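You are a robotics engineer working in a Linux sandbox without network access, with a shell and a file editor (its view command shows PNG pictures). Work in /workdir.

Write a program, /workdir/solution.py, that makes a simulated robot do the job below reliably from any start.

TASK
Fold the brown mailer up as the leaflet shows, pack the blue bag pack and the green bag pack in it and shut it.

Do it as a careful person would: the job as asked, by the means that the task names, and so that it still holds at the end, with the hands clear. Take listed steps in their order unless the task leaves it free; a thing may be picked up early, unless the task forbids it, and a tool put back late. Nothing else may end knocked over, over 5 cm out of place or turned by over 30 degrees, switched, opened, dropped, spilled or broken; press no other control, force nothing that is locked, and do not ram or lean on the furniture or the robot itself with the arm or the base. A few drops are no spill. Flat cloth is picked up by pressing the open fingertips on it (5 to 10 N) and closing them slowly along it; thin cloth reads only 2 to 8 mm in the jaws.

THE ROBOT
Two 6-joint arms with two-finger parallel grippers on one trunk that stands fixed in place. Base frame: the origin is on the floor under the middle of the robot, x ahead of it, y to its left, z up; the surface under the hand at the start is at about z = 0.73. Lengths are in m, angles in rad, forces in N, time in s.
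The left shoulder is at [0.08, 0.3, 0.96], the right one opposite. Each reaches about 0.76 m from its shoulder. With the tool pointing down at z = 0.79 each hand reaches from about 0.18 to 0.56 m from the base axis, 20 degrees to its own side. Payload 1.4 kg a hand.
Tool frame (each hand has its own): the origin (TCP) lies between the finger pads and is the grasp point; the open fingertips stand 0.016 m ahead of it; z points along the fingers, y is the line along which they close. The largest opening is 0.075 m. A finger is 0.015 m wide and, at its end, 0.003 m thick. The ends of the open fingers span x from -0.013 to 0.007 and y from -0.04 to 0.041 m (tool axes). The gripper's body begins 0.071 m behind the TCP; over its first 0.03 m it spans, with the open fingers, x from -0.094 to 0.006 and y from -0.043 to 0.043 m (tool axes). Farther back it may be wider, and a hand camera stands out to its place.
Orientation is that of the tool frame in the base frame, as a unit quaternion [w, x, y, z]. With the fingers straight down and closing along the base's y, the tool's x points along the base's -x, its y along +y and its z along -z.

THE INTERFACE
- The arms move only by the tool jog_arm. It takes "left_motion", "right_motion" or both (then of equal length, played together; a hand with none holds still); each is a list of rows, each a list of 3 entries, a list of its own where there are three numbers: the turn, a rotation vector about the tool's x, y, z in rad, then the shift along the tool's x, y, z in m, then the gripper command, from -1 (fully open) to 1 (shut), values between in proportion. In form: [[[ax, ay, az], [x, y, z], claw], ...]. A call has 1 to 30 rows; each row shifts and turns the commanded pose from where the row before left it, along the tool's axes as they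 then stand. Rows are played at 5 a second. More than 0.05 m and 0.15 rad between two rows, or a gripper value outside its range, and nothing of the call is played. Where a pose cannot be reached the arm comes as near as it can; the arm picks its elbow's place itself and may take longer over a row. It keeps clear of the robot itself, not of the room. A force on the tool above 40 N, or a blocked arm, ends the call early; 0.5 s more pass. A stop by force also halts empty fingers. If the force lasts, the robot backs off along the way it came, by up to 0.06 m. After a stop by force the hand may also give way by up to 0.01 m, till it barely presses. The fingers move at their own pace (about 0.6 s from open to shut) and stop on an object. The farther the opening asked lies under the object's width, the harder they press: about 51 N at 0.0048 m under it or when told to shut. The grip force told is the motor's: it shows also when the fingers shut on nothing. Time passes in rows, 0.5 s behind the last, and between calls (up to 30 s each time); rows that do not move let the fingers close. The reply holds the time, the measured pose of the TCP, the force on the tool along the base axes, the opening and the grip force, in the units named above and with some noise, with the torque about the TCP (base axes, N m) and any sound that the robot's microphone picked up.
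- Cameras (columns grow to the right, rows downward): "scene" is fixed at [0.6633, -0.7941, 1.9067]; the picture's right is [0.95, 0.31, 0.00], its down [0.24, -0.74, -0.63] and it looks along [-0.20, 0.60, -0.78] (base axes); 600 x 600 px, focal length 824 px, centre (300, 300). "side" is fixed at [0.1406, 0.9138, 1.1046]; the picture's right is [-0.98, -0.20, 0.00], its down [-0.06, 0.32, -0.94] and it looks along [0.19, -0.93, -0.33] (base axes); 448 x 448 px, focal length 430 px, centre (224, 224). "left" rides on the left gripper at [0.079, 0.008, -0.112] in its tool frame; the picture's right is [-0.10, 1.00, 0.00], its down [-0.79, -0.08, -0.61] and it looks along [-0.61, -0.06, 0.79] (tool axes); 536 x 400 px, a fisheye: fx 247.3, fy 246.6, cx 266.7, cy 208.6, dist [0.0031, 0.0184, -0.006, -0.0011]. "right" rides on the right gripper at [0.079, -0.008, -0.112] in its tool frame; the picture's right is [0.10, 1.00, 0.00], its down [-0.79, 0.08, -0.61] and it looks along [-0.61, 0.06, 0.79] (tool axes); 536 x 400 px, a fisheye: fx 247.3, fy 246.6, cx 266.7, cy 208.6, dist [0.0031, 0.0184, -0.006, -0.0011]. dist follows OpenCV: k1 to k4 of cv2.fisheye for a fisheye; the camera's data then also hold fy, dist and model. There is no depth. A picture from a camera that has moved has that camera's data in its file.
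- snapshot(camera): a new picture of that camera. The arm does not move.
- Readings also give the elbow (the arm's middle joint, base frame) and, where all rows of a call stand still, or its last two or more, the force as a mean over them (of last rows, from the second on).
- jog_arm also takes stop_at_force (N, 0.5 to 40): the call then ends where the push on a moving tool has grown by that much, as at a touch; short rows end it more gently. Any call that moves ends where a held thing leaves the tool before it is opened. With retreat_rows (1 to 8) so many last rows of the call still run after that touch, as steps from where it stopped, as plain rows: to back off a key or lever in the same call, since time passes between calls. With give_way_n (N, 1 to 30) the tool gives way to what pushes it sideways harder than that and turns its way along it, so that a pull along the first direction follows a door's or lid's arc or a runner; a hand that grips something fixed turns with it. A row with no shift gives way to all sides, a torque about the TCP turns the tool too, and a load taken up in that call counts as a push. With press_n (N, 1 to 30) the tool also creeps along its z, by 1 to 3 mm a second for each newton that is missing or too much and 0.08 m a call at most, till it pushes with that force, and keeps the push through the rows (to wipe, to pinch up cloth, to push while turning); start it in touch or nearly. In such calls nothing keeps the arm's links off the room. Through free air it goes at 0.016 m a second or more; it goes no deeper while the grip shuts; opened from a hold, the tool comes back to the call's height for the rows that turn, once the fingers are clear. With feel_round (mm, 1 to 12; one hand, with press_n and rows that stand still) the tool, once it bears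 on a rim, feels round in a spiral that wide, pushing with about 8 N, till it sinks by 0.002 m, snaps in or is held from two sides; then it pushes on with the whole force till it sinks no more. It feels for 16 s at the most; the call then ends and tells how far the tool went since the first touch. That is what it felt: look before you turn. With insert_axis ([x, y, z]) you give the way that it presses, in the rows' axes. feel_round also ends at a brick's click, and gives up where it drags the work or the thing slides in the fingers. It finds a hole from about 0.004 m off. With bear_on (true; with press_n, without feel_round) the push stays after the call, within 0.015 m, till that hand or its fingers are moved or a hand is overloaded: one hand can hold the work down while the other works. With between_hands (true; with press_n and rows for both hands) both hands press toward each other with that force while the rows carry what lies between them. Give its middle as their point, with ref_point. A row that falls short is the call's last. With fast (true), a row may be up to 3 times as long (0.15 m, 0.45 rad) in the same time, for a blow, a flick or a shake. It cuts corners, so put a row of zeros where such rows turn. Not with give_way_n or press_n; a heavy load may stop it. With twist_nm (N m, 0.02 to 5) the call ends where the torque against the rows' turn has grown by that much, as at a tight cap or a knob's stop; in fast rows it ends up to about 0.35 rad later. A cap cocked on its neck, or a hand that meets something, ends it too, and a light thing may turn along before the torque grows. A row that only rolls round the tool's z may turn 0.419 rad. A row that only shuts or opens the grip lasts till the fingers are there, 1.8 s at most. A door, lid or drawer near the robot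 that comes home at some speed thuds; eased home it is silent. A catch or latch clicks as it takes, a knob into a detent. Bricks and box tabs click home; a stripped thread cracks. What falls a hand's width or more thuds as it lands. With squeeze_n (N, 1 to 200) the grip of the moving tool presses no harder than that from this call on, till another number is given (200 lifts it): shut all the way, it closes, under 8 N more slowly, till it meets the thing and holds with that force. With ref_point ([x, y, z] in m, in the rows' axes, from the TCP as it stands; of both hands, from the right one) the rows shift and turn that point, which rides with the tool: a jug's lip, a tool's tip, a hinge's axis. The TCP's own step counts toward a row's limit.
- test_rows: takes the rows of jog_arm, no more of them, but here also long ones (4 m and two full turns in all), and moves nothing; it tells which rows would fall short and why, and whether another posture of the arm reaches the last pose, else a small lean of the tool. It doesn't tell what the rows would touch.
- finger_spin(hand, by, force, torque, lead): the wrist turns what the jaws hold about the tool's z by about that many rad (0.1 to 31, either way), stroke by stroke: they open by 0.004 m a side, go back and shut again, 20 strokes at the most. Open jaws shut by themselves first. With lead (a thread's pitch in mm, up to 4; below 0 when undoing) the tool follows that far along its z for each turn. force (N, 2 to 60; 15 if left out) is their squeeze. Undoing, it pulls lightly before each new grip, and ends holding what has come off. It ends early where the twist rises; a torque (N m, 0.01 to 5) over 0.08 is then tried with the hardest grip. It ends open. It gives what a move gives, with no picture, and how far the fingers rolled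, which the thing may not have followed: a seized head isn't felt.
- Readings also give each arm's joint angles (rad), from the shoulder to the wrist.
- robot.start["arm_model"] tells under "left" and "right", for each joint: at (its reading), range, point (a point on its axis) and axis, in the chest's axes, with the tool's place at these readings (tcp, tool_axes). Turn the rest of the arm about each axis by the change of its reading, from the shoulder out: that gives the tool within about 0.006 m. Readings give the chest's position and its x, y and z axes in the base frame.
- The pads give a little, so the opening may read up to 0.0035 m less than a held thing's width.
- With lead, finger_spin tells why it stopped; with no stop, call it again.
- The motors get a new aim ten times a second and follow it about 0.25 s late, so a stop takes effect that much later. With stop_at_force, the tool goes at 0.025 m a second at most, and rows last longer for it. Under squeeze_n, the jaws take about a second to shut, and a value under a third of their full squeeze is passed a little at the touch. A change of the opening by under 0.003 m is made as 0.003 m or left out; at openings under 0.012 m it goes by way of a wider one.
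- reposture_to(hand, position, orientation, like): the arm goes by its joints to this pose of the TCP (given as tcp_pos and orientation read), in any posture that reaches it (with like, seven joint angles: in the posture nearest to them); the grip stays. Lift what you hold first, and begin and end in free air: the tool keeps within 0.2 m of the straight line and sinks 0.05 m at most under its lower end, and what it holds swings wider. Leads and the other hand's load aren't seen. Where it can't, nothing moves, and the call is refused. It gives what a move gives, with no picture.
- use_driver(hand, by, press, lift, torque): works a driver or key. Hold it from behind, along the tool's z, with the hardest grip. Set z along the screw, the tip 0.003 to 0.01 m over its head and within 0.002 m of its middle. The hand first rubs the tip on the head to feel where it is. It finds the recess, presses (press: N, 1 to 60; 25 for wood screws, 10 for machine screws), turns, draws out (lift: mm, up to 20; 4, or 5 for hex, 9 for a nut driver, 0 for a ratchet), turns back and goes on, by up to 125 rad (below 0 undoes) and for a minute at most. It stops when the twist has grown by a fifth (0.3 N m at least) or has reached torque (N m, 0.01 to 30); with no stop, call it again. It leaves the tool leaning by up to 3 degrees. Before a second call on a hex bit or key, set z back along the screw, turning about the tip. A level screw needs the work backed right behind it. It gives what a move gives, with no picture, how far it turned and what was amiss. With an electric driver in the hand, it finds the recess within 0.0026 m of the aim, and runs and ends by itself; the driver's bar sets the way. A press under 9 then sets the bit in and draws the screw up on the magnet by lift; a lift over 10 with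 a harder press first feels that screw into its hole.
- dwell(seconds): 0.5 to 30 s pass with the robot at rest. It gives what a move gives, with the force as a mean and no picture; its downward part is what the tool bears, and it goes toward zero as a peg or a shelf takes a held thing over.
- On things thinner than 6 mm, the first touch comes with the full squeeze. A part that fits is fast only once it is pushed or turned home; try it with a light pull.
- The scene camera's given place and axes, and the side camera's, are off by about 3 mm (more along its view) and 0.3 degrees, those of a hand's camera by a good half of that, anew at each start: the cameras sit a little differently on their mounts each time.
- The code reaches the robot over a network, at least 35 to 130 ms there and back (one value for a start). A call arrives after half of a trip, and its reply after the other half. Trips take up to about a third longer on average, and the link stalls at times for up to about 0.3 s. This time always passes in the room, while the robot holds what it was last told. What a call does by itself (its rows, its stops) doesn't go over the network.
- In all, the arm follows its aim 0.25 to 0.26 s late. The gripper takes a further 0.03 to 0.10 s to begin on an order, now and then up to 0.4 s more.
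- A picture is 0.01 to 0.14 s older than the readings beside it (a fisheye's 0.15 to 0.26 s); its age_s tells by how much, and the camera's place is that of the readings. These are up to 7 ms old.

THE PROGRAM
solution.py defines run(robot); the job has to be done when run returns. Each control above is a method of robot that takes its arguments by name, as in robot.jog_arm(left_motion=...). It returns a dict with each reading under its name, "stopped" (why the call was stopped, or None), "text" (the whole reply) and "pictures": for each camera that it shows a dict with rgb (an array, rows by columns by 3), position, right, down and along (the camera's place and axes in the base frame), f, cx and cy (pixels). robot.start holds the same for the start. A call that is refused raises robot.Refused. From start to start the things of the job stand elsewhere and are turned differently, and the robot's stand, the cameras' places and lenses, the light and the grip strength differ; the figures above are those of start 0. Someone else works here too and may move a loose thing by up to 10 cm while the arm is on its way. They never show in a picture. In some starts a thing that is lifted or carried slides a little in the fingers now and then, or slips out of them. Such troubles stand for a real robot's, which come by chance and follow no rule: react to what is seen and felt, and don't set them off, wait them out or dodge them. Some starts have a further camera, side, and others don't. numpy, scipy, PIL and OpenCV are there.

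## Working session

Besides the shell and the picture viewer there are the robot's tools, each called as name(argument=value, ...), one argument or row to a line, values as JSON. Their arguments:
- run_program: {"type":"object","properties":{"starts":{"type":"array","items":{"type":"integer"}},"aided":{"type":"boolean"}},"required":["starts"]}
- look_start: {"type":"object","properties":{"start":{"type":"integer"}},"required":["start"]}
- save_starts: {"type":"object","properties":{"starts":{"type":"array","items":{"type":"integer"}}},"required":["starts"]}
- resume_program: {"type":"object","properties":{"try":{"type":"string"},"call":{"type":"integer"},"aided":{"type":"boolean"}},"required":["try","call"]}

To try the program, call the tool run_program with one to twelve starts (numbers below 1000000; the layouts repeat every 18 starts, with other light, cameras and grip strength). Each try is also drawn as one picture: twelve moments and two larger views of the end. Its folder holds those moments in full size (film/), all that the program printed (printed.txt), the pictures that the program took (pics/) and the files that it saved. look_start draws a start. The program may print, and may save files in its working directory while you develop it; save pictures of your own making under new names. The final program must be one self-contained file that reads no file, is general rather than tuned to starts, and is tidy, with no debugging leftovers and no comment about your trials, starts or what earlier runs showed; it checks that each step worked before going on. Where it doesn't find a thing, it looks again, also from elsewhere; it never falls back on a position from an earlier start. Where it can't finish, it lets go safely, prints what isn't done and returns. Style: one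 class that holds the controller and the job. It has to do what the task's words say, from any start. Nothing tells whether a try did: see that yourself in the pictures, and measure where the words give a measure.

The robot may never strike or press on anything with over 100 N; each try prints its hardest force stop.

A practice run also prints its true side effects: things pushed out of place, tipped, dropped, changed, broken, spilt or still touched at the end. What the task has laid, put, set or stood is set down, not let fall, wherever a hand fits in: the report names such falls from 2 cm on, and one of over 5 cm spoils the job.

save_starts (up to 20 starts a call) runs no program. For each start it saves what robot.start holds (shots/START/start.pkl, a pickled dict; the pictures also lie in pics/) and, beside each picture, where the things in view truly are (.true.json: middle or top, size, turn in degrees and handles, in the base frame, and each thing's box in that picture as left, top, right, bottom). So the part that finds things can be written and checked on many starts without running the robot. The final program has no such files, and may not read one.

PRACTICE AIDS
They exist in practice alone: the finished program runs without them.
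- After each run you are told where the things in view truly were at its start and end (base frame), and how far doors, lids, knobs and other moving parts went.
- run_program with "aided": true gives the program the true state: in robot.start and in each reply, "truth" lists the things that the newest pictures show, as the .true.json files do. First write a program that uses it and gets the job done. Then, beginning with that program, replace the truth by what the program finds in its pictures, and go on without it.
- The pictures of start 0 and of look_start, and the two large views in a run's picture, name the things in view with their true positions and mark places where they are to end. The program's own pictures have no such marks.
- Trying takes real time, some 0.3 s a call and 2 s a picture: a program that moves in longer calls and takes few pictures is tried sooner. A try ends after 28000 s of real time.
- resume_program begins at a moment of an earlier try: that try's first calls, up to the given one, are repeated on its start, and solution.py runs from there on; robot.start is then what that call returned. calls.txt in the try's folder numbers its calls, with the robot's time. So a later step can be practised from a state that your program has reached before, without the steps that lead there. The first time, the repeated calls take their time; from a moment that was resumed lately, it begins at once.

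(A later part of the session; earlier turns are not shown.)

```bash
cd /workdir && cat src/2_sight.py src/3_survey.py
```

```text
    # ----------------------------------------------------------------------- sight

    def picture(self, camera):
        """A picture with its camera's pose, its colours as shares of brightness, and what blocks it."""
        lens = self.robot.snapshot(camera=camera)['pictures'][camera]
        rgb = cv2.GaussianBlur(lens['rgb'].astype(np.float32), (0, 0), 0.7)
        total = rgb.sum(2) + 40
        view = SimpleNamespace(lens=lens, light=total / 3, tint=rgb / total[..., None],
                               warmth=(rgb[..., 0] - rgb[..., 2]) / total,
                               origin=(np.array(lens['position']) - [0, 0, TABLE]) * 1000,
                               axes=np.array([lens['right'], lens['down'], lens['along']]).T)
        for hand, name in NAME.items():
            if name == camera:
                p, R = self.read_pose(hand)
                q = self.read_joints(hand)
                view.arm = hand, q, self.target[hand] - q, R.T @ (lens['position'] - p), R.T @ view.axes
                view.origin, view.axes = self.camera_pose(*view.arm)
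        rays = pixel_rays(view, 4)
        ground = view.origin - rays * view.origin[2] / np.minimum(rays[..., 2:], -0.01)
        bench = (np.abs(ground[..., :2] - [450, 0]) < [250, 480]).all(-1)
        clear, bench = (cv2.resize(np.float32(mask), rgb.shape[1::-1]) > 0.6
                        for mask in (~self.blocked(view.origin, rays), bench))
        view.clear = np.float32(clear & (view.light > 30))
        table = np.percentile(np.r_[view.warmth[bench & clear], 0], 25)
        view.card = np.float32(np.clip((view.warmth - table - 0.075) / 0.025, -1, 1) * view.clear)
        view.proof = np.minimum(view.card, bench)
        return view

    def camera_pose(self, hand, q, lag, offset, axes, error=None):
        e = self.error[hand] if error is None else error
        p, R = self.sensed_pose(hand, q, lag, e)
        return (p + R @ (offset + axes @ e[12:15]) - [0, 0, TABLE]) * 1000, R @ axes @ rot(e[15:18])

    def blocked(self, origin, rays):
        """Which rays from a camera meet the arms or the robot's stand."""
        balls = np.vstack([self.balls(hand, self.read_joints(hand), self.read_width(hand)) for hand in NAME]) - [*origin, 0]
        balls.reshape(2, -1, 4)[:, -14:, 3] += 10
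        x, y, z, radius = balls[np.linalg.norm(balls[:, :3], axis=1) > balls[:, 3] + 5].T
        along = np.clip(rays @ [x, y, z], 0, None)
        hidden = (x ** 2 + y ** 2 + z ** 2 - along ** 2 < (radius + 3) ** 2).any(-1)
        for height in (50, 90, 130):
            level = origin + rays * min(height - origin[2], 0) / np.minimum(rays[..., 2:], -0.01)
            hidden |= (level[..., 0] < 175) & (np.abs(level[..., 1]) < 440)
        return hidden

    @staticmethod
    def plan_view(view, grid, image):
        """An image's values at the points of a grid, less their median; NaN where they are hidden."""
        pixels = project(view, grid)
        values, hidden = sample(image, pixels), ~(sample(view.clear, pixels) > 0.5)
        values[hidden] = np.nan
        return values if hidden.all() else values - np.nanmedian(values, axis=(0, 1))

    @staticmethod
    def card_map(views, grid):
        """Summed over the views: +1 where a point shows brown card, -1 where it does not, 0 where it is hidden."""
        return sum(np.nan_to_num(sample(view.card, project(view, grid))) for view in views)

    @staticmethod
    def rims(place, angles):
        """Points along the edges of both faces of every panel, in the base frame, and the edges' directions."""
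        turn, parts = spin(place[2]), []
        for name, (R, t) in panel_poses(angles).items():
            parts += [((points @ R.T + t) @ turn.T + [*place[:2], 0], along @ (turn @ R).T) for points, along in RIMS[name]]
        return [np.vstack(part) for part in zip(*parts)]

    def find_edges(self, view, place, angles, reach):
        """Where the outline that the mailer should show against the table is really seen."""
        points, along = self.rims(place, angles)
        cover, pixels = silhouette(view, points), project(view, points)
        scale = view.lens['f'] / np.linalg.norm(view.origin - points, axis=1, keepdims=True)
        along = project(view, points + along) - pixels
        length = np.linalg.norm(along, axis=1, keepdims=True)
        index = np.tile(np.flatnonzero(length > 0.35 * scale), 2)
        normal = along[index, ::-1] / length[index] * np.repeat([(1, -1), (-1, 1)], len(index) // 2, axis=0)
        beyond = pixels[index, None] + (normal * np.maximum(3 * scale[index], 2))[:, None] * np.array([[1], [1.6], [2.2]])
        bare = ((sample(cover, beyond) < 0.5) & (sample(view.clear, beyond) > 0.5)).all(1)
        index, normal = index[bare], normal[bare]
        apart = (pixels[index] - pixels[index, None]) @ [1, 1j] / (normal @ [1, 1j] * scale[index, 0])[:, None]
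        outdone = (np.abs(apart.imag) < 3.5) & (apart.real > 0.1) & (apart.real < 10) & (normal @ normal.T > 0.7)
        index, normal = index[~outdone.any(1)], normal[~outdone.any(1)]
        if not len(index):
            return index, normal, normal, np.zeros(0, bool)
        grain, steps = np.maximum(1.2 * scale[index], 1), np.arange(-reach - 1.5, reach + 1.6, 0.5)
        lines = pixels[index, None] + (normal * grain)[:, None] * steps[:, None]
        warmth, light = sample(view.warmth, lines), sample(view.light, lines)
        drop = np.nan_to_num(warmth[:, :-4] - warmth[:, 4:]) * (light[:, 4:] > 35)
        peak = drop[:, 1:-1].argmax(1) + 1
        before, top, after = (drop[np.arange(len(peak)), peak + i] for i in (-1, 0, 1))
        offset = steps[peak + 2] + np.clip((before - after) / np.minimum(before - 2 * top + after, -1e-6) / 4, -0.5, 0.5)
        return index, pixels[index] + normal * grain * offset[:, None], normal / grain, top > 0.03

    def fit_outline(self, scene, spread, reaches):
        """Fit the variables of `scene`, which gives views, place and angles, to the edges seen.

        Returns the variables, the share of the outline that agrees, and its length in points."""
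        x = np.zeros(len(spread))
        for reach in reaches:
            views, place, angles = scene(x)
            edges = [self.find_edges(view, place, angles, reach) for view in views]
            strong = np.concatenate([edge[3] for edge in edges])

            def misses(x):
                views, place, angles = scene(x)
                points = self.rims(place, angles)[0]
                return np.concatenate([((project(view, points[index]) - seen) * normal).sum(1)
                                       for view, (index, seen, normal, _) in zip(views, edges)])

            miss, slope = jacobian(misses, x, spread)
            prior, step = 1 + reach ** 2 / 10, np.zeros(len(x))
            for _ in range(4):
                weighted = slope.T * strong / (1 + ((miss + slope @ step) / max(0.6, reach / 5)) ** 2)
                step = -np.linalg.solve(weighted @ slope + prior * np.eye(len(x)), weighted @ miss + prior * x / spread)
            x = x + step * spread
        agree = strong & (np.abs(misses(x)) < 1.5)
        return x, agree.sum() / max(len(agree), 1), len(agree)

    def fit_place(self, views, place, angles, reaches, loose=()):
        """Refine the mailer's place, and the angles of the `loose` panels."""
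        def scene(x):
            return views, place + x[:3], {**angles, **{name: angles[name] + change for name, change in zip(loose, x[3:])}}

        x, share, count = self.fit_outline(scene, np.array([10, 10, 4] + [5] * len(loose), float), reaches)
        return (*scene(x)[1:], share, count)

    @staticmethod
    def search(grid, layers, turns):
        """Best place and turn for square patterns on their maps, and its share of the top score."""
        size = len(layers[0][1])
        best = (-np.inf,)
        for turn in turns:
            matrix = cv2.getRotationMatrix2D((size // 2, size // 2), float(turn), 1)
            scores = sum(cv2.matchTemplate(np.float32(image), cv2.warpAffine(np.float32(pattern), matrix, (size, size)),
                                           cv2.TM_CCORR) for image, pattern in layers)
            _, score, _, (column, row) = cv2.minMaxLoc(scores)
            best = max(best, (score, *grid[row + size // 2, column + size // 2, :2], turn))
        return np.array(best[1:], float), best[0] / sum(np.abs(pattern).sum() for _, pattern in layers)

    def search_flat(self, views):
        """The place at which the flat blank best covers the card seen in the views."""
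        grid, patch = plan_grid(6, -150, 1050, 600), plan_grid(6, -300, 301, 300)
        card = self.card_map(views, grid)
        return self.search(grid, [(card, flat_shape(patch) * 2.0 - flat_shape(patch, 30))], range(-180, 180, 4))[0]

    def search_near(self, views):
        """The place, within a push of the known one, at which the mailer best lies on the card seen."""
        points = np.vstack([(rim_points(PANELS[name][3], inset=5)[0] @ R.T + t)[::4]
                            for name, (R, t) in panel_poses(self.angle).items()])
        shifts = plan_grid(8, -144, 145, 144).reshape(-1, 1, 3) + [*self.place[:2], 0]
        best = (-np.inf,)
        for turn in self.place[2] + np.arange(-60, 61, 5):
            cards = [self.card_map([view], shifts + points @ spin(turn).T) for view in views]
            scores = sum(np.minimum(card, 3 * card).sum(1) for card in cards)
            best = max(best, (scores.max(), *shifts[scores.argmax(), 0, :2], turn))
        return np.array(best[1:])

    def search_fold(self, views, place, angles, name, most):
        """The folds at which a panel best explains the card seen; where several do, the nearest to the known ones.

        Only against the table does a brown pixel prove card: the room behind it may be brown too."""
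        def score(folds):
            rims = self.rims(place, {**angles, **folds})[0]
            area = sum((silhouette(view, rims) * view.proof).sum() *
                       (np.linalg.norm(view.origin - rims[0]) / view.lens['f']) ** 2 for view in views)
            return area - 12 * min(abs(folds[name] - angles[name]), 27)

        if name[0] == 'outer':
            return max((side_folds(name[1], state) for state in SIDE_STATES), key=score)
        return max(({name: angle} for angle in (angles[name], *range(0, most + 4, 8))), key=score)

    def search_pack(self, name, view, near=None, top=17, half=27.5):
        """A pack's place and how well it matches: a coloured band between two white ends."""
        if near is None:
            step, grid, turns = 4, plan_grid(4, 80, 850, 680, top - 4), range(0, 180, 6)
        else:
            step, turns = 1.5, near[2] + np.arange(-20, 21, 2)
            grid = plan_grid(step, -130, 130, 130, top) + [*near[:2], 0]
        strength = self.plan_view(view, grid, view.tint) @ PACK_TINT[name]
        least = max(0.035, 0.55 * np.percentile(np.nan_to_num(strength), 98))
        colour = np.nan_to_num(np.clip((strength - least) / 0.015, -1, 1))
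        white = np.nan_to_num(np.clip(self.plan_view(view, grid, np.log(view.light)) / 0.3, -1, 1))
        x, y, _ = np.abs(np.moveaxis(plan_grid(step, -72, 73, 72), -1, 0))
        band, ring, ends = (x < 38) & (y < half), (x < 46) & (y < half + 7.5), (x > 40) & (x < 56) & (y < half - 1.5)
        return self.search(grid, [(colour, band * 2.0 - ring), (white, ends * 0.7)], turns)

    def fit_camera(self, view, reaches):
        """The view as it must have been taken for the mailer to lie at its known place."""
        def scene(x):
            turn, moved = rot(x[3:] * DEG), SimpleNamespace(**vars(view))
            moved.origin, moved.axes = view.origin + x[:3], turn @ view.axes
            return [moved], self.place, self.angle

        x, share, count = self.fit_outline(scene, np.array([15, 15, 10, 4, 4, 4.0]), reaches)
        return scene(x)[0][0], share, count

    def look(self, unknown=()):
        """Measure where the mailer is and how its loose panels stand.

        `unknown` names further panels, each with the fold up to which it may have come."""
        loose = list(dict.fromkeys([*unknown, *self.loose]))

        def fits(place):
            angles = dict(self.angle)
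            rough = self.fit_place(views, place, angles, (14, 10, 7))[0]
            for name in unknown:
                angles.update(self.search_fold(views, rough, angles, name, unknown[name]))
            starts = [{**angles, name: angles[name] + change} for name in loose[:2] for change in (-7, 7)]
            return [self.fit_place(views, place, start, (14, 10, 7, 5, 3, 2, 2), loose) for start in [angles] + starts]

        hands = [hand for hand in NAME if hand != self.holder]
        for ahead in (310, 400, 250):
            self.park(*hands, ahead=ahead)
            views = [self.picture(camera) for camera in ['scene'] + [NAME[hand] for hand in hands]]
            found = fits(self.place)
            if max(fit[2] for fit in found) < 0.75:
                found += fits(self.search_near(views))
            best = max(fit[2] for fit in found)
            place, angles, share, count = next(fit for fit in found if fit[2] > best - 0.03)
            self.report('look', place, angles, share, count, unknown)
            if share > 0.42 and count > 60:
                self.place, self.angle = place, angles
                return
        raise Trouble('the mailer is not seen')

    # ---------------------------------------------------------------------- survey

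    def find_room(self, views):
        """How far ahead the leaflet stands, from the brown drawings on it; sets the working depth."""
        grid = plan_grid(4, self.place[0], 1000, 400)
        on_blank = flat_shape((grid - [*self.place[:2], 0]) @ spin(self.place[2]), 25)
        brown = cv2.erode(np.uint8(self.card_map(views, grid) > 0.5), np.ones((3, 3))) & ~on_blank
        rows = np.flatnonzero(np.cumsum(brown.sum(1)) > 12)
        self.limit = grid[rows[0], 0, 0] - 20 if len(rows) else self.blank_middle()[0] + 260
        self.depth = float(np.interp(self.limit, (640, 690, 800, 840), (400, 435, 435, 465)))

    def blank_middle(self):
        return self.place[:2] + spin(self.place[2])[:2] @ BLANK_MIDDLE

    def find_blank(self):
        """Set the flat blank's place from new pictures; while an arm hides it, swing that arm elsewhere and look again."""
        views = [self.picture('scene')]
        hand = LEFT if views[0].origin[1] > 0 else RIGHT
        poses = [self.free((x, hand * y, 230), (hand * heel,))
                 for x, y, heel in ((180, 110, -62), (300, 250, 0), (180, 510, 65))]
        while True:
            place, _, share, count = self.fit_place(views, self.search_flat(views), self.angle, (8, 5, 3, 2, 2))
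            self.report('blank', place, share, count)
            if share > 0.6 and count > 125:
                break
            if not poses:
                raise Trouble('the flat mailer is not found')
            self.go({hand: poses.pop(0)}, rest=3)
            views.append(self.picture('scene'))
        if len(views) > 1:
            self.park(hand)
        self.place = place
        return views

    def calibrate(self, hand, turns):
        """Learn an arm's errors from pictures of the blank, taken with the hand in several attitudes."""
        x, y = self.blank_middle()
        x, y = np.clip(x - 20, 340, self.limit - 190), y + hand * 30
        azimuth = np.arctan2(y - hand * 300, x - 80) / DEG

        def pose(heel, roll, pitch):
            legs = [self.free(np.array([x, y, 100]) - back * spin(azimuth)[:, 0],
                              (azimuth + hand * heel * share, hand * roll * share, pitch), 75)
                    for share in (1, 0.8, 0.6, 0.4) for back in (0, 40, 80, 120, 160)]
            return next((leg for leg in legs if self.ease(hand, leg) > 0.15), legs[-1])

        self.sightings[hand] = []
        for turn in turns + [None]:
            self.go({hand: pose(*turn) if turn else self.aside(hand)}, rest=4)
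            view = self.picture(NAME[hand])
            seen, share, count = self.fit_camera(view, (24, 17, 12, 8, 5, 3, 2, 2)[2 * (len(self.sightings[hand]) > 1):])
            self.report('camera', seen.origin - view.origin, rotvec(seen.axes @ view.axes.T) / DEG, share, count)
            if share > 0.6 and count > 60:
                self.sightings[hand].append((view.arm, seen.origin, seen.axes))
                self.refit_arm(hand)
        return len(self.sightings[hand]) > 0.75 * len(turns)

    def refit_arm(self, hand):
        """Fit the arm's errors to its sightings; straight ahead of its shoulder it reads nearly true."""
        ahead = np.array([0.4, hand * 0.3, 0.85])
        q = self.unchain(self.links[hand], ahead, DOWN)

        def misses(error):
            parts = [(error - ERROR_MEAN) / ERROR_SPREAD, (self.true_pose(hand, q, error)[0] - ahead) / 0.004]
            for arm, origin, axes in self.sightings[hand]:
                p, R = self.camera_pose(*arm, error)
                parts += [(p - origin) / 0.7, rotvec(R @ axes.T) / (0.2 * DEG)]
            return np.concatenate(parts)

        for _ in range(2):
            miss, slope = jacobian(misses, self.error[hand], ERROR_SPREAD)
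            self.error[hand] = self.error[hand] - ERROR_SPREAD * np.linalg.lstsq(slope, miss, rcond=None)[0]

    def calibrate_arms(self, turns):
        """Calibrate both arms against the scene camera; repeat it if the blank was moved meanwhile."""
        for _ in range(3):
            before = self.place
            good = [self.calibrate(hand, turns) for hand in NAME]
            self.find_blank()
            if all(good) and np.abs(self.place - before).max() < 2:
                return
        raise Trouble('the hand cameras do not agree with the scene camera')

    def survey(self):
        self.park(LEFT, RIGHT)
        self.find_room(self.find_blank())
        self.calibrate_arms(SURVEY_TURNS[:3])

    def drag_blank(self, goal):
        """Press the blank with both hands and slide it toward `goal`."""
        grid = plan_grid(10, -110, 270, 210).reshape(-1, 3)
        grid = grid[flat_shape(grid, -22)]
        places = np.linspace(self.place, goal, 13)
        halfway = grid @ spin(places[6, 2]).T + [*places[6, :2], 0]
        middle = halfway.mean(0)
        hover, stroke = {}, {}
        for hand in NAME:
            point = grid[np.argmin(np.hypot(1.5 * (halfway[:, 0] - self.depth - 10),
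                                            halfway[:, 1] - middle[1] - hand * 170))]
            path = [spin(place[2]) @ point + [*place[:2], 3] for place in places]
            turn, press = (-hand * 65, 0, -25), np.array([0, 0, -8.0])
            hover[hand] = self.free(path[0] + [0, 0, 40], turn, 0)
            stroke[hand] = ([self.spot(path[0], turn, rows=5), self.spot(path[0], turn, push=press, rows=3)] +
                            [self.spot(b, turn, push=press + 4.5 * (b - a) / (np.linalg.norm(b - a) + 0.3), rows=1)
                             for a, b in zip(path, path[1:])] +
                            [self.spot(path[-1], turn, push=press, rows=2), self.spot(path[-1], turn, rows=2),
                             self.spot(path[-1] + [0, 0, 40], turn, rows=3), self.aside(hand)])
        self.go(hover)
        self.go(stroke)

    def align_blank(self):
        """Bring the blank before the robot, its lid ahead and to one side."""
        self.park(LEFT, RIGHT)
        self.find_blank()
        side = LEFT if wrap(self.place[2]) > 0 else RIGHT
        goal = np.array([self.depth, -side * 40, side * 62])
        outline = self.rims(np.zeros(3), self.angle)[0]
        for _ in range(16):
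            turn = wrap(goal[2] - self.place[2])
            if abs(turn) < 5 and np.abs(goal - self.place)[:2].max() < 18:
                self.mirror = side
                return
            heading = self.place[2] + np.clip(turn, -35, 35)
            shift = goal[:2] + spin(goal[2])[:2] @ BLANK_MIDDLE - self.blank_middle()
            x, y = self.blank_middle() + np.clip(shift, -70, 70) - spin(heading)[:2] @ BLANK_MIDDLE
            x = min(x, max(self.limit, self.depth + 225) - (outline @ spin(heading)[0]).max())
            self.drag_blank((x, y, heading))
            self.find_blank()
        raise Trouble('the mailer cannot be brought before the robot')

    # ----------------------------------------------------------------------- packs

    def find_pack(self, name, hand):
        """Search the table for a pack, first on one hand's side, and return its place."""
        views, height = [], 200 + self.angle['back'] / 2
        for side, x, y in ((hand, 420, 350), (hand, 290, 400), (hand, 450, 170), (-hand, 420, 350), (-hand, 290, 400)):
            self.go({side: self.free((x, side * y, height), (0, 0, -8), 75), -side: self.aside(-side)}, rest=3)
            for camera in (NAME[side], 'scene'):
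                views.append(self.picture(camera))
                place, score = self.search_pack(name, views[-1])
                self.report('pack', name, place, score)
                if score > 0.62:
                    return place
        place, score = max((self.search_pack(name, view, top=45, half=12) for view in views), key=lambda found: found[1])
        self.report('edge', name, place, score)
        if score > 0.5:
            self.topple_pack(place)
        raise Trouble(f'the {name} pack is not found lying flat')

    def topple_pack(self, place):
        """Lay a pack that stands on its edge flat again, toward the middle of the table."""
        hand, top, across = LEFT if place[1] > 0 else RIGHT, np.r_[place[:2], 40], spin(place[2])[:, 1]
        across *= np.sign(across[:2] @ ((self.depth, hand * 300) - place[:2]))
        turn = self.pack_grasp(hand, place)[1]
        self.go({hand: self.free(top - 40 * across + [0, 0, 50], turn, 0), -hand: self.aside(-hand)})
        self.go({hand: [self.spot(top - 40 * across, turn), self.spot(top + 25 * across, turn, pace=6),
                        self.spot(top + 25 * across + [0, 0, 50], turn)]})

    def pack_grasp(self, hand, place):
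        """How easily the jaws lie across a pack, and the best attitude for it."""
        return max((min(0.25, *(self.ease(hand, self.spot((*place[:2], z), (heel, 0, pitch), 75)) for z in (4, 70))) -
                    abs(pitch + 20) / 300, (wrap(heel), 0, pitch))
                   for heel in (place[2], place[2] + 180) for pitch in (-30, -20, -5, 10))

    def grip_pack(self, name, hand, place):
        """Come down on a pack, looking at it on the way, and close the jaws on it.

        Returns the grip's place and attitude, and how far toward the hand's heel the pack's middle lies."""
        def sight(height, **more):
            point = np.r_[place[:2], height]
            self.go({hand: dict(self.spot(point, turn, 75), **more)}, rest=4)
            seen, score = self.search_pack(name, self.picture(NAME[hand]), place)
            self.report('near', name, seen, score)
            return seen, score, point - self.where(hand)[0]

        for _ in range(6):
            ease, turn = self.pack_grasp(hand, place)
            if ease < 0.08:
                self.shove_pack(hand, place)
                place = self.find_pack(name, hand)
                continue
            seen, score, _ = sight(70, swing=True, pace=0.035)
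            if score < 0.58 or np.hypot(*(seen - place)[:2]) > 20:
                place = seen if score >= 0.58 else self.find_pack(name, hand)
                continue
            place, turn = seen, (turn[0] + wrap(2 * (seen[2] - turn[0])) / 2, *turn[1:])
            seen, score, miss = sight(32, pace=0.01)
            point = np.r_[place[:2] + np.clip(miss[:2], -12, 12), 0]
            if score > 0.4 and np.hypot(*(seen - place)[:2]) < 12:
                self.go({hand: self.spot(point + [0, 0, 5], turn, pace=6)}, rest=2)
                self.trace('astride', hand)
                if self.where(hand)[0][2] < 12:
                    self.go({hand: self.spot(point + [0, 0, 5], turn, 0, rows=7)}, squeeze_n=10)
                    self.trace('gripped', hand)
                    if 50 < self.read_width(hand) < 60:
                        return point, turn, (seen - self.where(hand)[0])[:2] @ spin(turn[0])[:2, 0]
            self.go({hand: [self.spot(*self.where(hand), 75, rows=4), self.spot(point + [0, 0, 70], turn)]}, squeeze_n=200)
        raise Trouble(f'the {name} pack cannot be gripped')

    def shove_pack(self, hand, place):
        """Slide a pack that lies too near or too far for a grip toward an easy place, with the fingertips on it."""
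        top, way = np.r_[place[:2], 17], np.r_[(400, hand * 330) - place[:2], 0]
        way /= np.linalg.norm(way)
        heel = np.arctan2(place[1] - hand * 300, place[0] - 80) / DEG
        turn = max(((heel + swerve, 0, pitch) for swerve in (0, -70, 70) for pitch in (-40, -10, 15)),
                   key=lambda turn: min(self.ease(hand, self.spot(top + [0, 0, z], turn, 0)) for z in (0, 40)))
        self.go({hand: self.free(top + [0, 0, 40], turn, 0)})
        self.go({hand: [self.spot(top, turn, pace=7), self.spot(top, turn, push=(0, 0, -5), rows=3),
                        self.spot(top + 70 * way, turn, push=2 * way - [0, 0, 5], pace=10),
                        self.spot(top + 70 * way + [0, 0, 60], turn)]})

    def move_pack_aside(self, name, hand):
        """Lay a pack well to the side, where the folding does not reach it and a hand takes it easily."""
        place = self.find_pack(name, hand)
        hand = LEFT if place[1] > 0 else RIGHT
        goal = np.array([self.depth - 25, hand * 470, 0])
        if any(np.hypot(*(goal - at)[:2]) < 130 for other, at in self.packs.items() if other != name):
            goal += [120, -hand * 40, 0]
        for _ in range(4):
            if abs(place[1]) > 400 and place[0] < goal[0] + 60 and self.pack_grasp(hand, place)[0] > 0.2:
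                self.packs[name] = place
                return
            point, turn, _ = self.grip_pack(name, hand, place)
            final = (0, 0, turn[2])
            self.go({hand: [self.spot(point + [0, 0, 15], turn), self.spot(goal + [0, 0, 15], final),
                            self.spot(goal + [0, 0, 4], final, pace=7)]}, rest=1)
            self.trace('aside', hand)
            self.go({hand: [self.spot(goal + [0, 0, 4], final, 75, rows=4), self.spot(goal + [0, 0, 70], final)]},
                    rest=3, squeeze_n=200)
            place, score = self.search_pack(name, self.picture(NAME[hand]), goal * [1, 1, 0])
            self.report('laid', name, place, score)
            if score < 0.58:
                place = self.find_pack(name, hand)
        raise Trouble(f'the {name} pack cannot be moved aside')
```

```bash
cd /workdir && cat src/5_walls.py src/6_sides.py
```

```text
    # -------------------------------------------------------- front and back walls

    def on_wall(self, crease, along, radius, slope, lean, width=0, press=0, moment=0, bend=0, **more):
        """Jaws on a wall whose crease lies at X = crease and which rises at `slope` from -X, or on its ear, bent by `bend`.

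        `press` keeps the crease on the table while `moment` bends the wall over the base."""
        up = np.array([-np.cos(slope * DEG), 0, np.sin(slope * DEG)])
        ear = rot(up * bend * DEG)
        through = (crease - np.sign(crease) * 1000 * moment / max(press, 1), np.clip(along, -75, 75), 0)
        return self.leg((crease, 90, 1.5) + radius * up + (along - 90) * ear[:, 1], ear @ attitude(-90, 90 - slope, -lean),
                        width, push=(0, 0, -press), at=through, **more)

    def check_grip(self, hand, what):
        self.trace('grip ' + what, hand)
        if not 1 < self.read_width(hand) < 9:
            raise Trouble(f'the {what} is not in the jaws')

    def take_front_wall(self, hand, along):
        def jaws(radius, width, **more):
            return self.on_wall(-54, along + (radius - 32) * np.tan(30 * DEG), radius,
                                self.angle['front'], 30, width, **more)

        self.go({hand: dict(jaws(110, 56), swing=True)})
        self.go({hand: [jaws(75, 56), jaws(48, 56 if self.angle['front'] > 60 else 36, pace=10), jaws(44, 30, rows=2),
                        jaws(32, 26, pace=7), jaws(32, 0, rows=4)]})
        self.check_grip(hand, 'front wall')
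        self.holder, self.held_place = hand, self.place

    def slide(self, hand, grip, place, lift=0):
        """Slide the mailer to `place`; `grip` gives the holding hand's leg for a lift and a place."""
        change = np.subtract(place, self.held_place)
        count = int(max(np.hypot(*change[:2]) / 30, abs(change[2]) / 8)) + 1
        self.go({hand: [grip(lift, place=self.held_place + change * i / count) for i in range(count + 1)] +
                       [grip(0, place=place, rows=2)]})
        self.place = self.held_place = np.array(place, float)

    def carry(self, along, slope, place, lift=4):
        """Slide the mailer to `place` by its front wall."""
        self.slide(self.holder, lambda up, **more: self.on_wall(-54, along, 32 + up, slope, 30, **more), place, lift)

    def start_front_wall(self):
        """One hand pinches the flat wall's edge up a little, the other slips under and folds it."""
        self.align_blank()
        lifter, folder = self.mirror, -self.mirror
        inset = (-42, -42, -43.5, -40.5, -45)[self.attempt]

        def lift(roll, width, push=(0, 0, 0), height=6, rows=3):
            return self.leg((inset, 45, height), (-90, roll, -12), width, fingertip(1, max(width, 70)), push, rows=rows)

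        def wedge(x, height=3.5, **more):
            return self.leg((x, -66, height), (-90, 66, 0), 26, fingertip(-1, 24), **more)

        def fold(slope, lift=0, width=0, **more):
            return self.on_wall(-54, -66, 41 + lift, slope, 0, width, **more)

        self.go({lifter: dict(lift(2, 75, height=70, rows=None), swing=True), folder: dict(wedge(-150, 70), swing=True)})
        for tilt in (1.5, 2.5, 1):
            self.go({lifter: [lift(tilt, 75, height=20), lift(tilt, 75, rows=4)],
                     folder: [wedge(-140, 22, rows=3), wedge(-135, 12, rows=3)]})
            self.go({lifter: lift(tilt, 75, (0, 0, -17), rows=4)})
            self.go({lifter: lift(tilt, 54, (2, 0, -17), rows=5)}, squeeze_n=10)
            self.go({lifter: lift(-6, 54, (2, 0, -17), rows=5)})
            self.go({lifter: lift(-8, 54, (2, 0, -17), rows=1), folder: wedge(-130, push=(0, 0, -2), rows=4)})
            self.trace('pinch', lifter)
            if self.reading[NAME[lifter] + '_finger_force'] > 2:
                break
            self.go({lifter: [lift(0, 54, rows=4), lift(0, 75, rows=4)]}, squeeze_n=200)
        else:
            raise Trouble('the edge of the front wall is not pinched')
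        self.go({folder: wedge(-93, push=(1.8, 0, -2), rows=5)})
        self.trace('wedge', folder)
        self.go({lifter: lift(-8, 75, (0, 0, -16), rows=4)}, squeeze_n=200)
        self.go({folder: [self.leg((-92.5, -66, 15.5), (-90, 66, 0), width, rows=3) for width in (8, 0)]}, rest=2)
        self.check_grip(folder, 'front wall')
        self.go({folder: fold(28, press=6, moment=0.35, rows=3)})
        self.go({lifter: [lift(-6, 75), lift(-15, 75, height=70, rows=None), self.aside(lifter)]})
        self.go({folder: [fold(slope, press=7, moment=0.35) for slope in (45, 60, 75, 90)]})
        self.wait(8)
        self.go({folder: [fold(70, press=4, moment=0.2), fold(50)]})
        self.held_place = self.place
        self.slide(folder, lambda up, **more: fold(50, up, **more), (self.depth, -self.mirror * 30, self.mirror * 90), 4)
        self.go({folder: [fold(50, 0, 24, rows=3), fold(50, 59, 24)]})

    def turn_blank(self, y, turn):
        """Hold the front wall from the side away from the lid, and slide the mailer round."""
        if not self.holder:
            self.take_front_wall(-self.mirror, -25)
        self.carry(-25, self.angle['front'], (self.depth, self.mirror * y, self.mirror * turn))

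    def start_back_wall(self):
        """One hand keeps the back wall flat while the other swings the base up by the front wall."""
        def swung(angle, pull=4.0):
            a, slope = angle * DEG, 50 + angle * 0.6
            hinge = np.array([54 - 108 * np.cos(a), -25, 1.5 + 108 * np.sin(a)])
            point = hinge + 32 * np.array([-np.cos(slope * DEG), 0, np.sin(slope * DEG)])
            return self.leg(point, (-90, 90 - slope, -30), 0, push=pull * np.array([np.sin(a), 0, np.cos(a)]), at=hinge)

        def press(back, force=0, **more):
            return self.leg((70 + 0.65 * back, -20, 4 + back), (-90, -33, 0), 0, push=(0, 0, -force), **more)

        self.turn_blank(-70, 103)
        holder, presser = self.holder, -self.holder
        self.go({presser: [dict(press(80), swing=True), press(15), press(0, rows=3), press(0, 18, rows=5)]})
        self.go({holder: [swung(angle) for angle in range(10, 81, 10)]})
        self.wait(25)
        self.trace('swung', holder, presser)
        self.go({holder: [swung(angle, (angle - 40) / 10) for angle in range(70, 39, -10)]})
        self.go({presser: [press(0, rows=3), press(80), self.aside(presser)]})
        self.go({holder: [swung(angle, 0) for angle in range(30, -1, -10)]})
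        self.check_grip(holder, 'front wall')

    def stand_front_wall(self):
        """Bend the front wall far over the base, so that it springs back to upright."""
        def fold(slope, press):
            return self.on_wall(-54, -25, 32, slope, 30, press=press, moment=press * 0.055)

        if not self.holder:
            self.turn_blank(-70, 103)
        self.go({self.holder: [fold(slope, 8) for slope in range(67, 148, 10)]})
        self.wait(25)
        self.go({self.holder: [fold(135, 6), fold(120, 4), fold(105, 2), fold(90, 0)]})
        self.check_grip(self.holder, 'front wall')
        self.angle['front'] = 87
        self.turn_blank(-100, 40)
        self.look()

    def stand_back_wall(self):
        """Do the same with the back wall, holding it by an ear."""
        folder = self.mirror

        def fold(angle, width=0, back=0, press=0, **more):
            return self.on_wall(54, 121 + back * np.sin(56 * DEG), 34 + back * np.cos(56 * DEG), 180 - angle, 56,
                                width, press, press * 0.055, np.interp(angle, (115, 155), (0, -24)), **more)

        if not self.holder and self.angle['back'] < 65:
            self.turn_blank(-100, 40)
            self.look()
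        start = self.angle['back']
        self.go({folder: [dict(fold(start, 50, 110), swing=True), fold(start, 50, 50), fold(start, 40, pace=10),
                          fold(start, rows=5)]})
        self.check_grip(folder, 'back ear')
        if self.holder:
            self.go({self.holder: [self.on_wall(-54, along, radius, 70, 30, width, rows=4, place=self.held_place)
                                   for along, radius, width in ((-25, 32, 0), (-25, 32, 30), (10, 95, 30))] +
                                  [self.aside(self.holder)]})
        self.angle['front'] = 81
        self.holder, self.held_place = None, self.place
        self.go({folder: [fold(angle, press=8) for angle in (55, 65, 75)]})
        self.slide(folder, lambda _, **more: fold(72, **more), (min(self.depth, 430), -folder * 130, 0))
        self.go({folder: [fold(angle, press=8) for angle in range(89, 160, 10)]})
        self.wait(25)
        self.snap('scene')
        self.trace('over', folder)
        self.go({folder: [fold(145, press=7), fold(131, press=5), fold(117, press=3), fold(103, press=1), fold(89)]})
        self.slide(folder, lambda _, **more: fold(89, **more), (430, 0, 0))
        self.go({folder: [fold(89, 30, rows=4), fold(89, 30, 70)]})

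    # --------------------------------------------------------- ears and side walls

    def front_grip(self, tip=0, press=14, lean=0):
        """The holder's leg, with the mailer tipped toward the holder's side or the front wall leaning out."""
        turn, pivot = rot([-tip * DEG, 0, 0]), np.array([0, 93, 0])
        point = pivot + turn @ ((-54 - 32 * np.sin(lean * DEG), 48, 33.5) - pivot)
        return self.leg(point, turn @ attitude(-90, lean, -30), 0, push=(0, 0, -press),
                        at=(-54, 93 if tip else 35, 0), rows=4, place=self.held_place, mirror=self.holder)

    def take_box(self, hand):
        """Have a hand grip the upright front wall on its own side."""
        if self.holder != hand:
            if self.place[2] * hand < -20:
                self.turn_box(-hand, 0, 0)
            if self.holder:
                self.release_box()
                self.look()
            self.mirror = hand
            self.go({hand: dict(self.on_wall(-80, 130, 140, 88, 25, 44), swing=True)})
            self.take_front_wall(hand, 48)
            self.angle['front'] = 89
        self.mirror = hand

    def release_box(self):
        def jaws(crease, along, radius, width, **more):
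            return self.on_wall(crease, along, radius, 89, 30, width, place=self.held_place, mirror=hand, **more)

        hand, self.holder = self.holder, None
        self.go({hand: [jaws(-54, 48, 32, 0, rows=3), jaws(-54, 48, 32, 30, rows=4), jaws(-54, 70, 100, 30)]})
        if self.place[2] * hand > 30:
            self.go({hand: [self.free((275, hand * y, 170), (-hand * 90,)) for y in (-40, 120)]})
        else:
            self.go({hand: jaws(-80, 130, 140, 30)})

    def hold_box(self, hand, ahead=430):
        """Have a hand keep the mailer pressed on the table, square to the robot, for the other to work on."""
        if self.holder != hand:
            self.take_box(hand)
            self.carry(48, 90, (ahead, 0, 0), lift=2)
            self.go({hand: self.front_grip()})
            self.look()
        self.mirror = -hand

    def turn_box(self, hand, y, turn, ahead=440):
        """Turn the mailer so that its lid stands out of a wrist's way, and let go of it."""
        goal = max(ahead, self.depth), hand * y, hand * turn
        if self.holder or (np.abs(self.place - goal) > (25, 50, 12)).any():
            self.take_box(hand)
            self.carry(48, 90, goal, lift=2)
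            self.release_box()
            self.look()

    def fold_ear(self, hand, end):
        """Sweep an ear (end -1 front, +1 back) far inward with the shut fingertips.

        The back wall stands free, so its ear is pushed low and far out at first:
        else the wall leans in and the ear digs into the side flap."""
        start = (39, 34, 42, 31, 37)[self.attempt]
        radii, heights, pitch = ((start, 32), (13, 23), 30) if end > 0 else ((31, 31), (18, 18), 24)

        def sweep(angle, clear=4, radius=None, height=None, force=0, **more):
            a, radius = angle * DEG, radius or np.interp(angle, (40, 85), radii)
            along, outward = np.array([-end * np.sin(a), np.cos(a), 0]), np.array([end * np.cos(a), np.sin(a), 0])
            point = (np.array([end * 55, 90, height or np.interp(angle, (40, 85), heights)]) +
                     radius * along + clear * outward)
            roll = np.interp(angle, (10, 110), (0, -30)) if end > 0 else 0
            return self.leg(point, (86, roll, pitch), 0, push=-force * outward, **more)

        self.hold_box(-hand)
        room = 34 + 45 / np.tan(self.angle['back'] * DEG) * (end > 0)
        self.go({hand: [dict(sweep(0, room, 80, 90), swing=True), sweep(0, room, 45, 30),
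                        sweep(0, room - 8), sweep(0, 14)]})
        arc = [sweep(angle, force=1.2 + 0.6 * self.attempt) for angle in np.linspace(10, 142 + 6 * end, 11)]
        self.go({hand: arc}, rest=2)
        self.trace(f'ear {self.distance(hand, arc[-1]):.1f}', hand)
        if self.distance(hand, arc[-1]) > 17:
            raise Trouble('the ear does not give way')
        self.wait(25)
        self.go({hand: [sweep(120), sweep(90), sweep(90, 50, height=40), sweep(90, 90, height=90)]})

    def nudge_back_wall(self, hand):
        """Push the back wall upright from behind, reaching in under the lid's wing."""
        def finger(x, out=0, **more):
            return self.leg((x, 74 + out, 30 + out / 2), (0, -67, -15), 0, **more)

        self.go({hand: [dict(finger(70, 110), swing=True), finger(88, 40), finger(88),
                        finger(57, push=(-1.5, 0, 0), pace=6)]}, rest=2)
        self.trace('nudged', hand)
        self.go({hand: [finger(75, rows=3), finger(65, 110)]})
        self.angle['back'] = 88
        self.look()

    def roll_side(self, hand):
        """Lift a side flap by its edge, stand it up, roll it over the ears and seat it.

        The front wall has to lean out a little meanwhile, or the side's top comes to rest on it."""
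        def finger(y, z, roll, pitch, width, force=(0, 0), **more):
            return self.leg((-10, y, z), (0, roll, pitch), width, fingertip(-1, width), push=(0, *force), **more)

        def lift(angle, force=1.0, **more):
            c, s = np.cos(angle * DEG), np.sin(angle * DEG)
            return finger(93 + 100 * c, 100 * s, np.interp(angle, (45, 90), (-45, -10)),
                          np.interp(angle, (10, 60), (0, -36)), np.interp(angle, (60, 90), (0, 20)),
                          (-force * s, force * c), **more)

        def over(angle, radius=40, **more):
            c, s = np.cos(angle * DEG), np.sin(angle * DEG)
            y = 89 - radius * s + 2 * c
            width = np.clip(np.interp(angle, (90, 135), (108, 97)) - y, 12, 62)
            return finger(y, 60 + radius * c + 2 * s, np.interp(angle, (90, 160), (-10, 0)), -36, width,
                          (-2.5 * c, -2.5 * s), **more)

        def astride(angle, force=1.5):
            c, s = np.cos(angle * DEG), np.sin(angle * DEG)
            return self.leg((-10, 93 + 42 * c + 3 * s, 42 * s),
                            (0, max(angle - 112, -62), np.interp(angle, (40, 90), (-10, -36))),
                            66, fingertip(1, 66), push=(0, -force * s, force * c), pace=10)

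        self.hold_box(-hand)
        for _ in range(2):
            if self.angle['back'] < 86:
                self.nudge_back_wall(hand)
        if self.angle['outer', hand] > 72:
            self.go({hand: [dict(finger(150, 130, 0, -36, 38), swing=True), finger(72, 90, 0, -36, 38)]})
            return self.seat_side(hand)
        if self.angle['top', hand] + self.angle['inner', hand] > 60 and self.angle['outer', hand] > 30:
            self.go({hand: [dict(finger(150, 130, -62, -10, 66), swing=True), finger(150, 85, -62, -10, 66)] +
                           [astride(angle) for angle in (35, 50, 65, 78, 90)], -hand: self.front_grip(lean=LEAN)})
            self.snap(NAME[hand])
            self.trace('astride', hand)
        else:
            self.go({-hand: [self.front_grip(0, 2), self.front_grip(9, 2)],
                     hand: [dict(finger(260, 70, -45, 0, 0), swing=True), finger(245, 12, -45, 0, 0)]})
            self.go({hand: lift(6, 0, pace=10)})
            self.go({-hand: self.front_grip(lean=LEAN), hand: lift(14, rows=4)})
            self.trace('under', hand)
            self.go({hand: [lift(angle) for angle in (25, 35, 45, 55, 67, 80, 92)] + [over(20)]})
            self.trace('up', hand)
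            self.go({hand: [over(angle, pace=10) for angle in (35, 50, 65, 80, 95)]})
        self.go({hand: [over(angle, pace=10) for angle in (110, 125, 140, 155, 170)]})
        self.snap(NAME[hand])
        self.trace('over', hand)
        self.seat_side(hand)

    def seat_side(self, hand):
        """Squeeze the rolled side flat low down, then stroke it downward till its two tabs click."""
        def jaws(height, width, press=0, **more):
            return self.leg((-10, 96, height), (0, 0, -36), width, fingertip(1, max(width, 10)), (0, 0, -press), **more)

        self.go({hand: [jaws(28, 38, rows=4), jaws(16, 38, rows=6), jaws(18, 0, rows=7)],
                 -hand: self.front_grip(lean=LEAN)}, squeeze_n=200)
        self.trace('squeezed', hand)
        if not 5 < self.read_width(hand) < 17:
            raise Trouble('the rolled side is not in the jaws')
        stroke, squeeze = [jaws(18, 0, rows=2), jaws(10, 0, 15.5, rows=8), jaws(10, 0, 15.5, rows=2)], 8
        for lean in LEAN + np.array([0, 1, -1, 2, 0]):
            with suppress(Trouble):
                self.go({hand: stroke}, squeeze_n=squeeze)
            self.snap(NAME[hand])
            self.trace('stroked', hand)
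            self.go({hand: jaws(14, 0, rows=4), -hand: self.front_grip(lean=lean * (self.clicks < 2))})
            if self.clicks >= 2:
                self.angle.update(side_folds(hand, SEATED))
                self.go({hand: [jaws(16, 28, rows=4), self.leg((-50, 91, 90), (0, 0, -36), 28)]}, squeeze_n=200)
                return
            stroke, squeeze = [jaws(10, 0, 17, rows=10), jaws(10, 0, 17, rows=15)], 14
            self.go({hand: [jaws(14, 16, rows=3), jaws(24, 16, rows=3), jaws(24, 0, rows=8)]}, squeeze_n=squeeze)
        raise Trouble('the tabs do not click')
```

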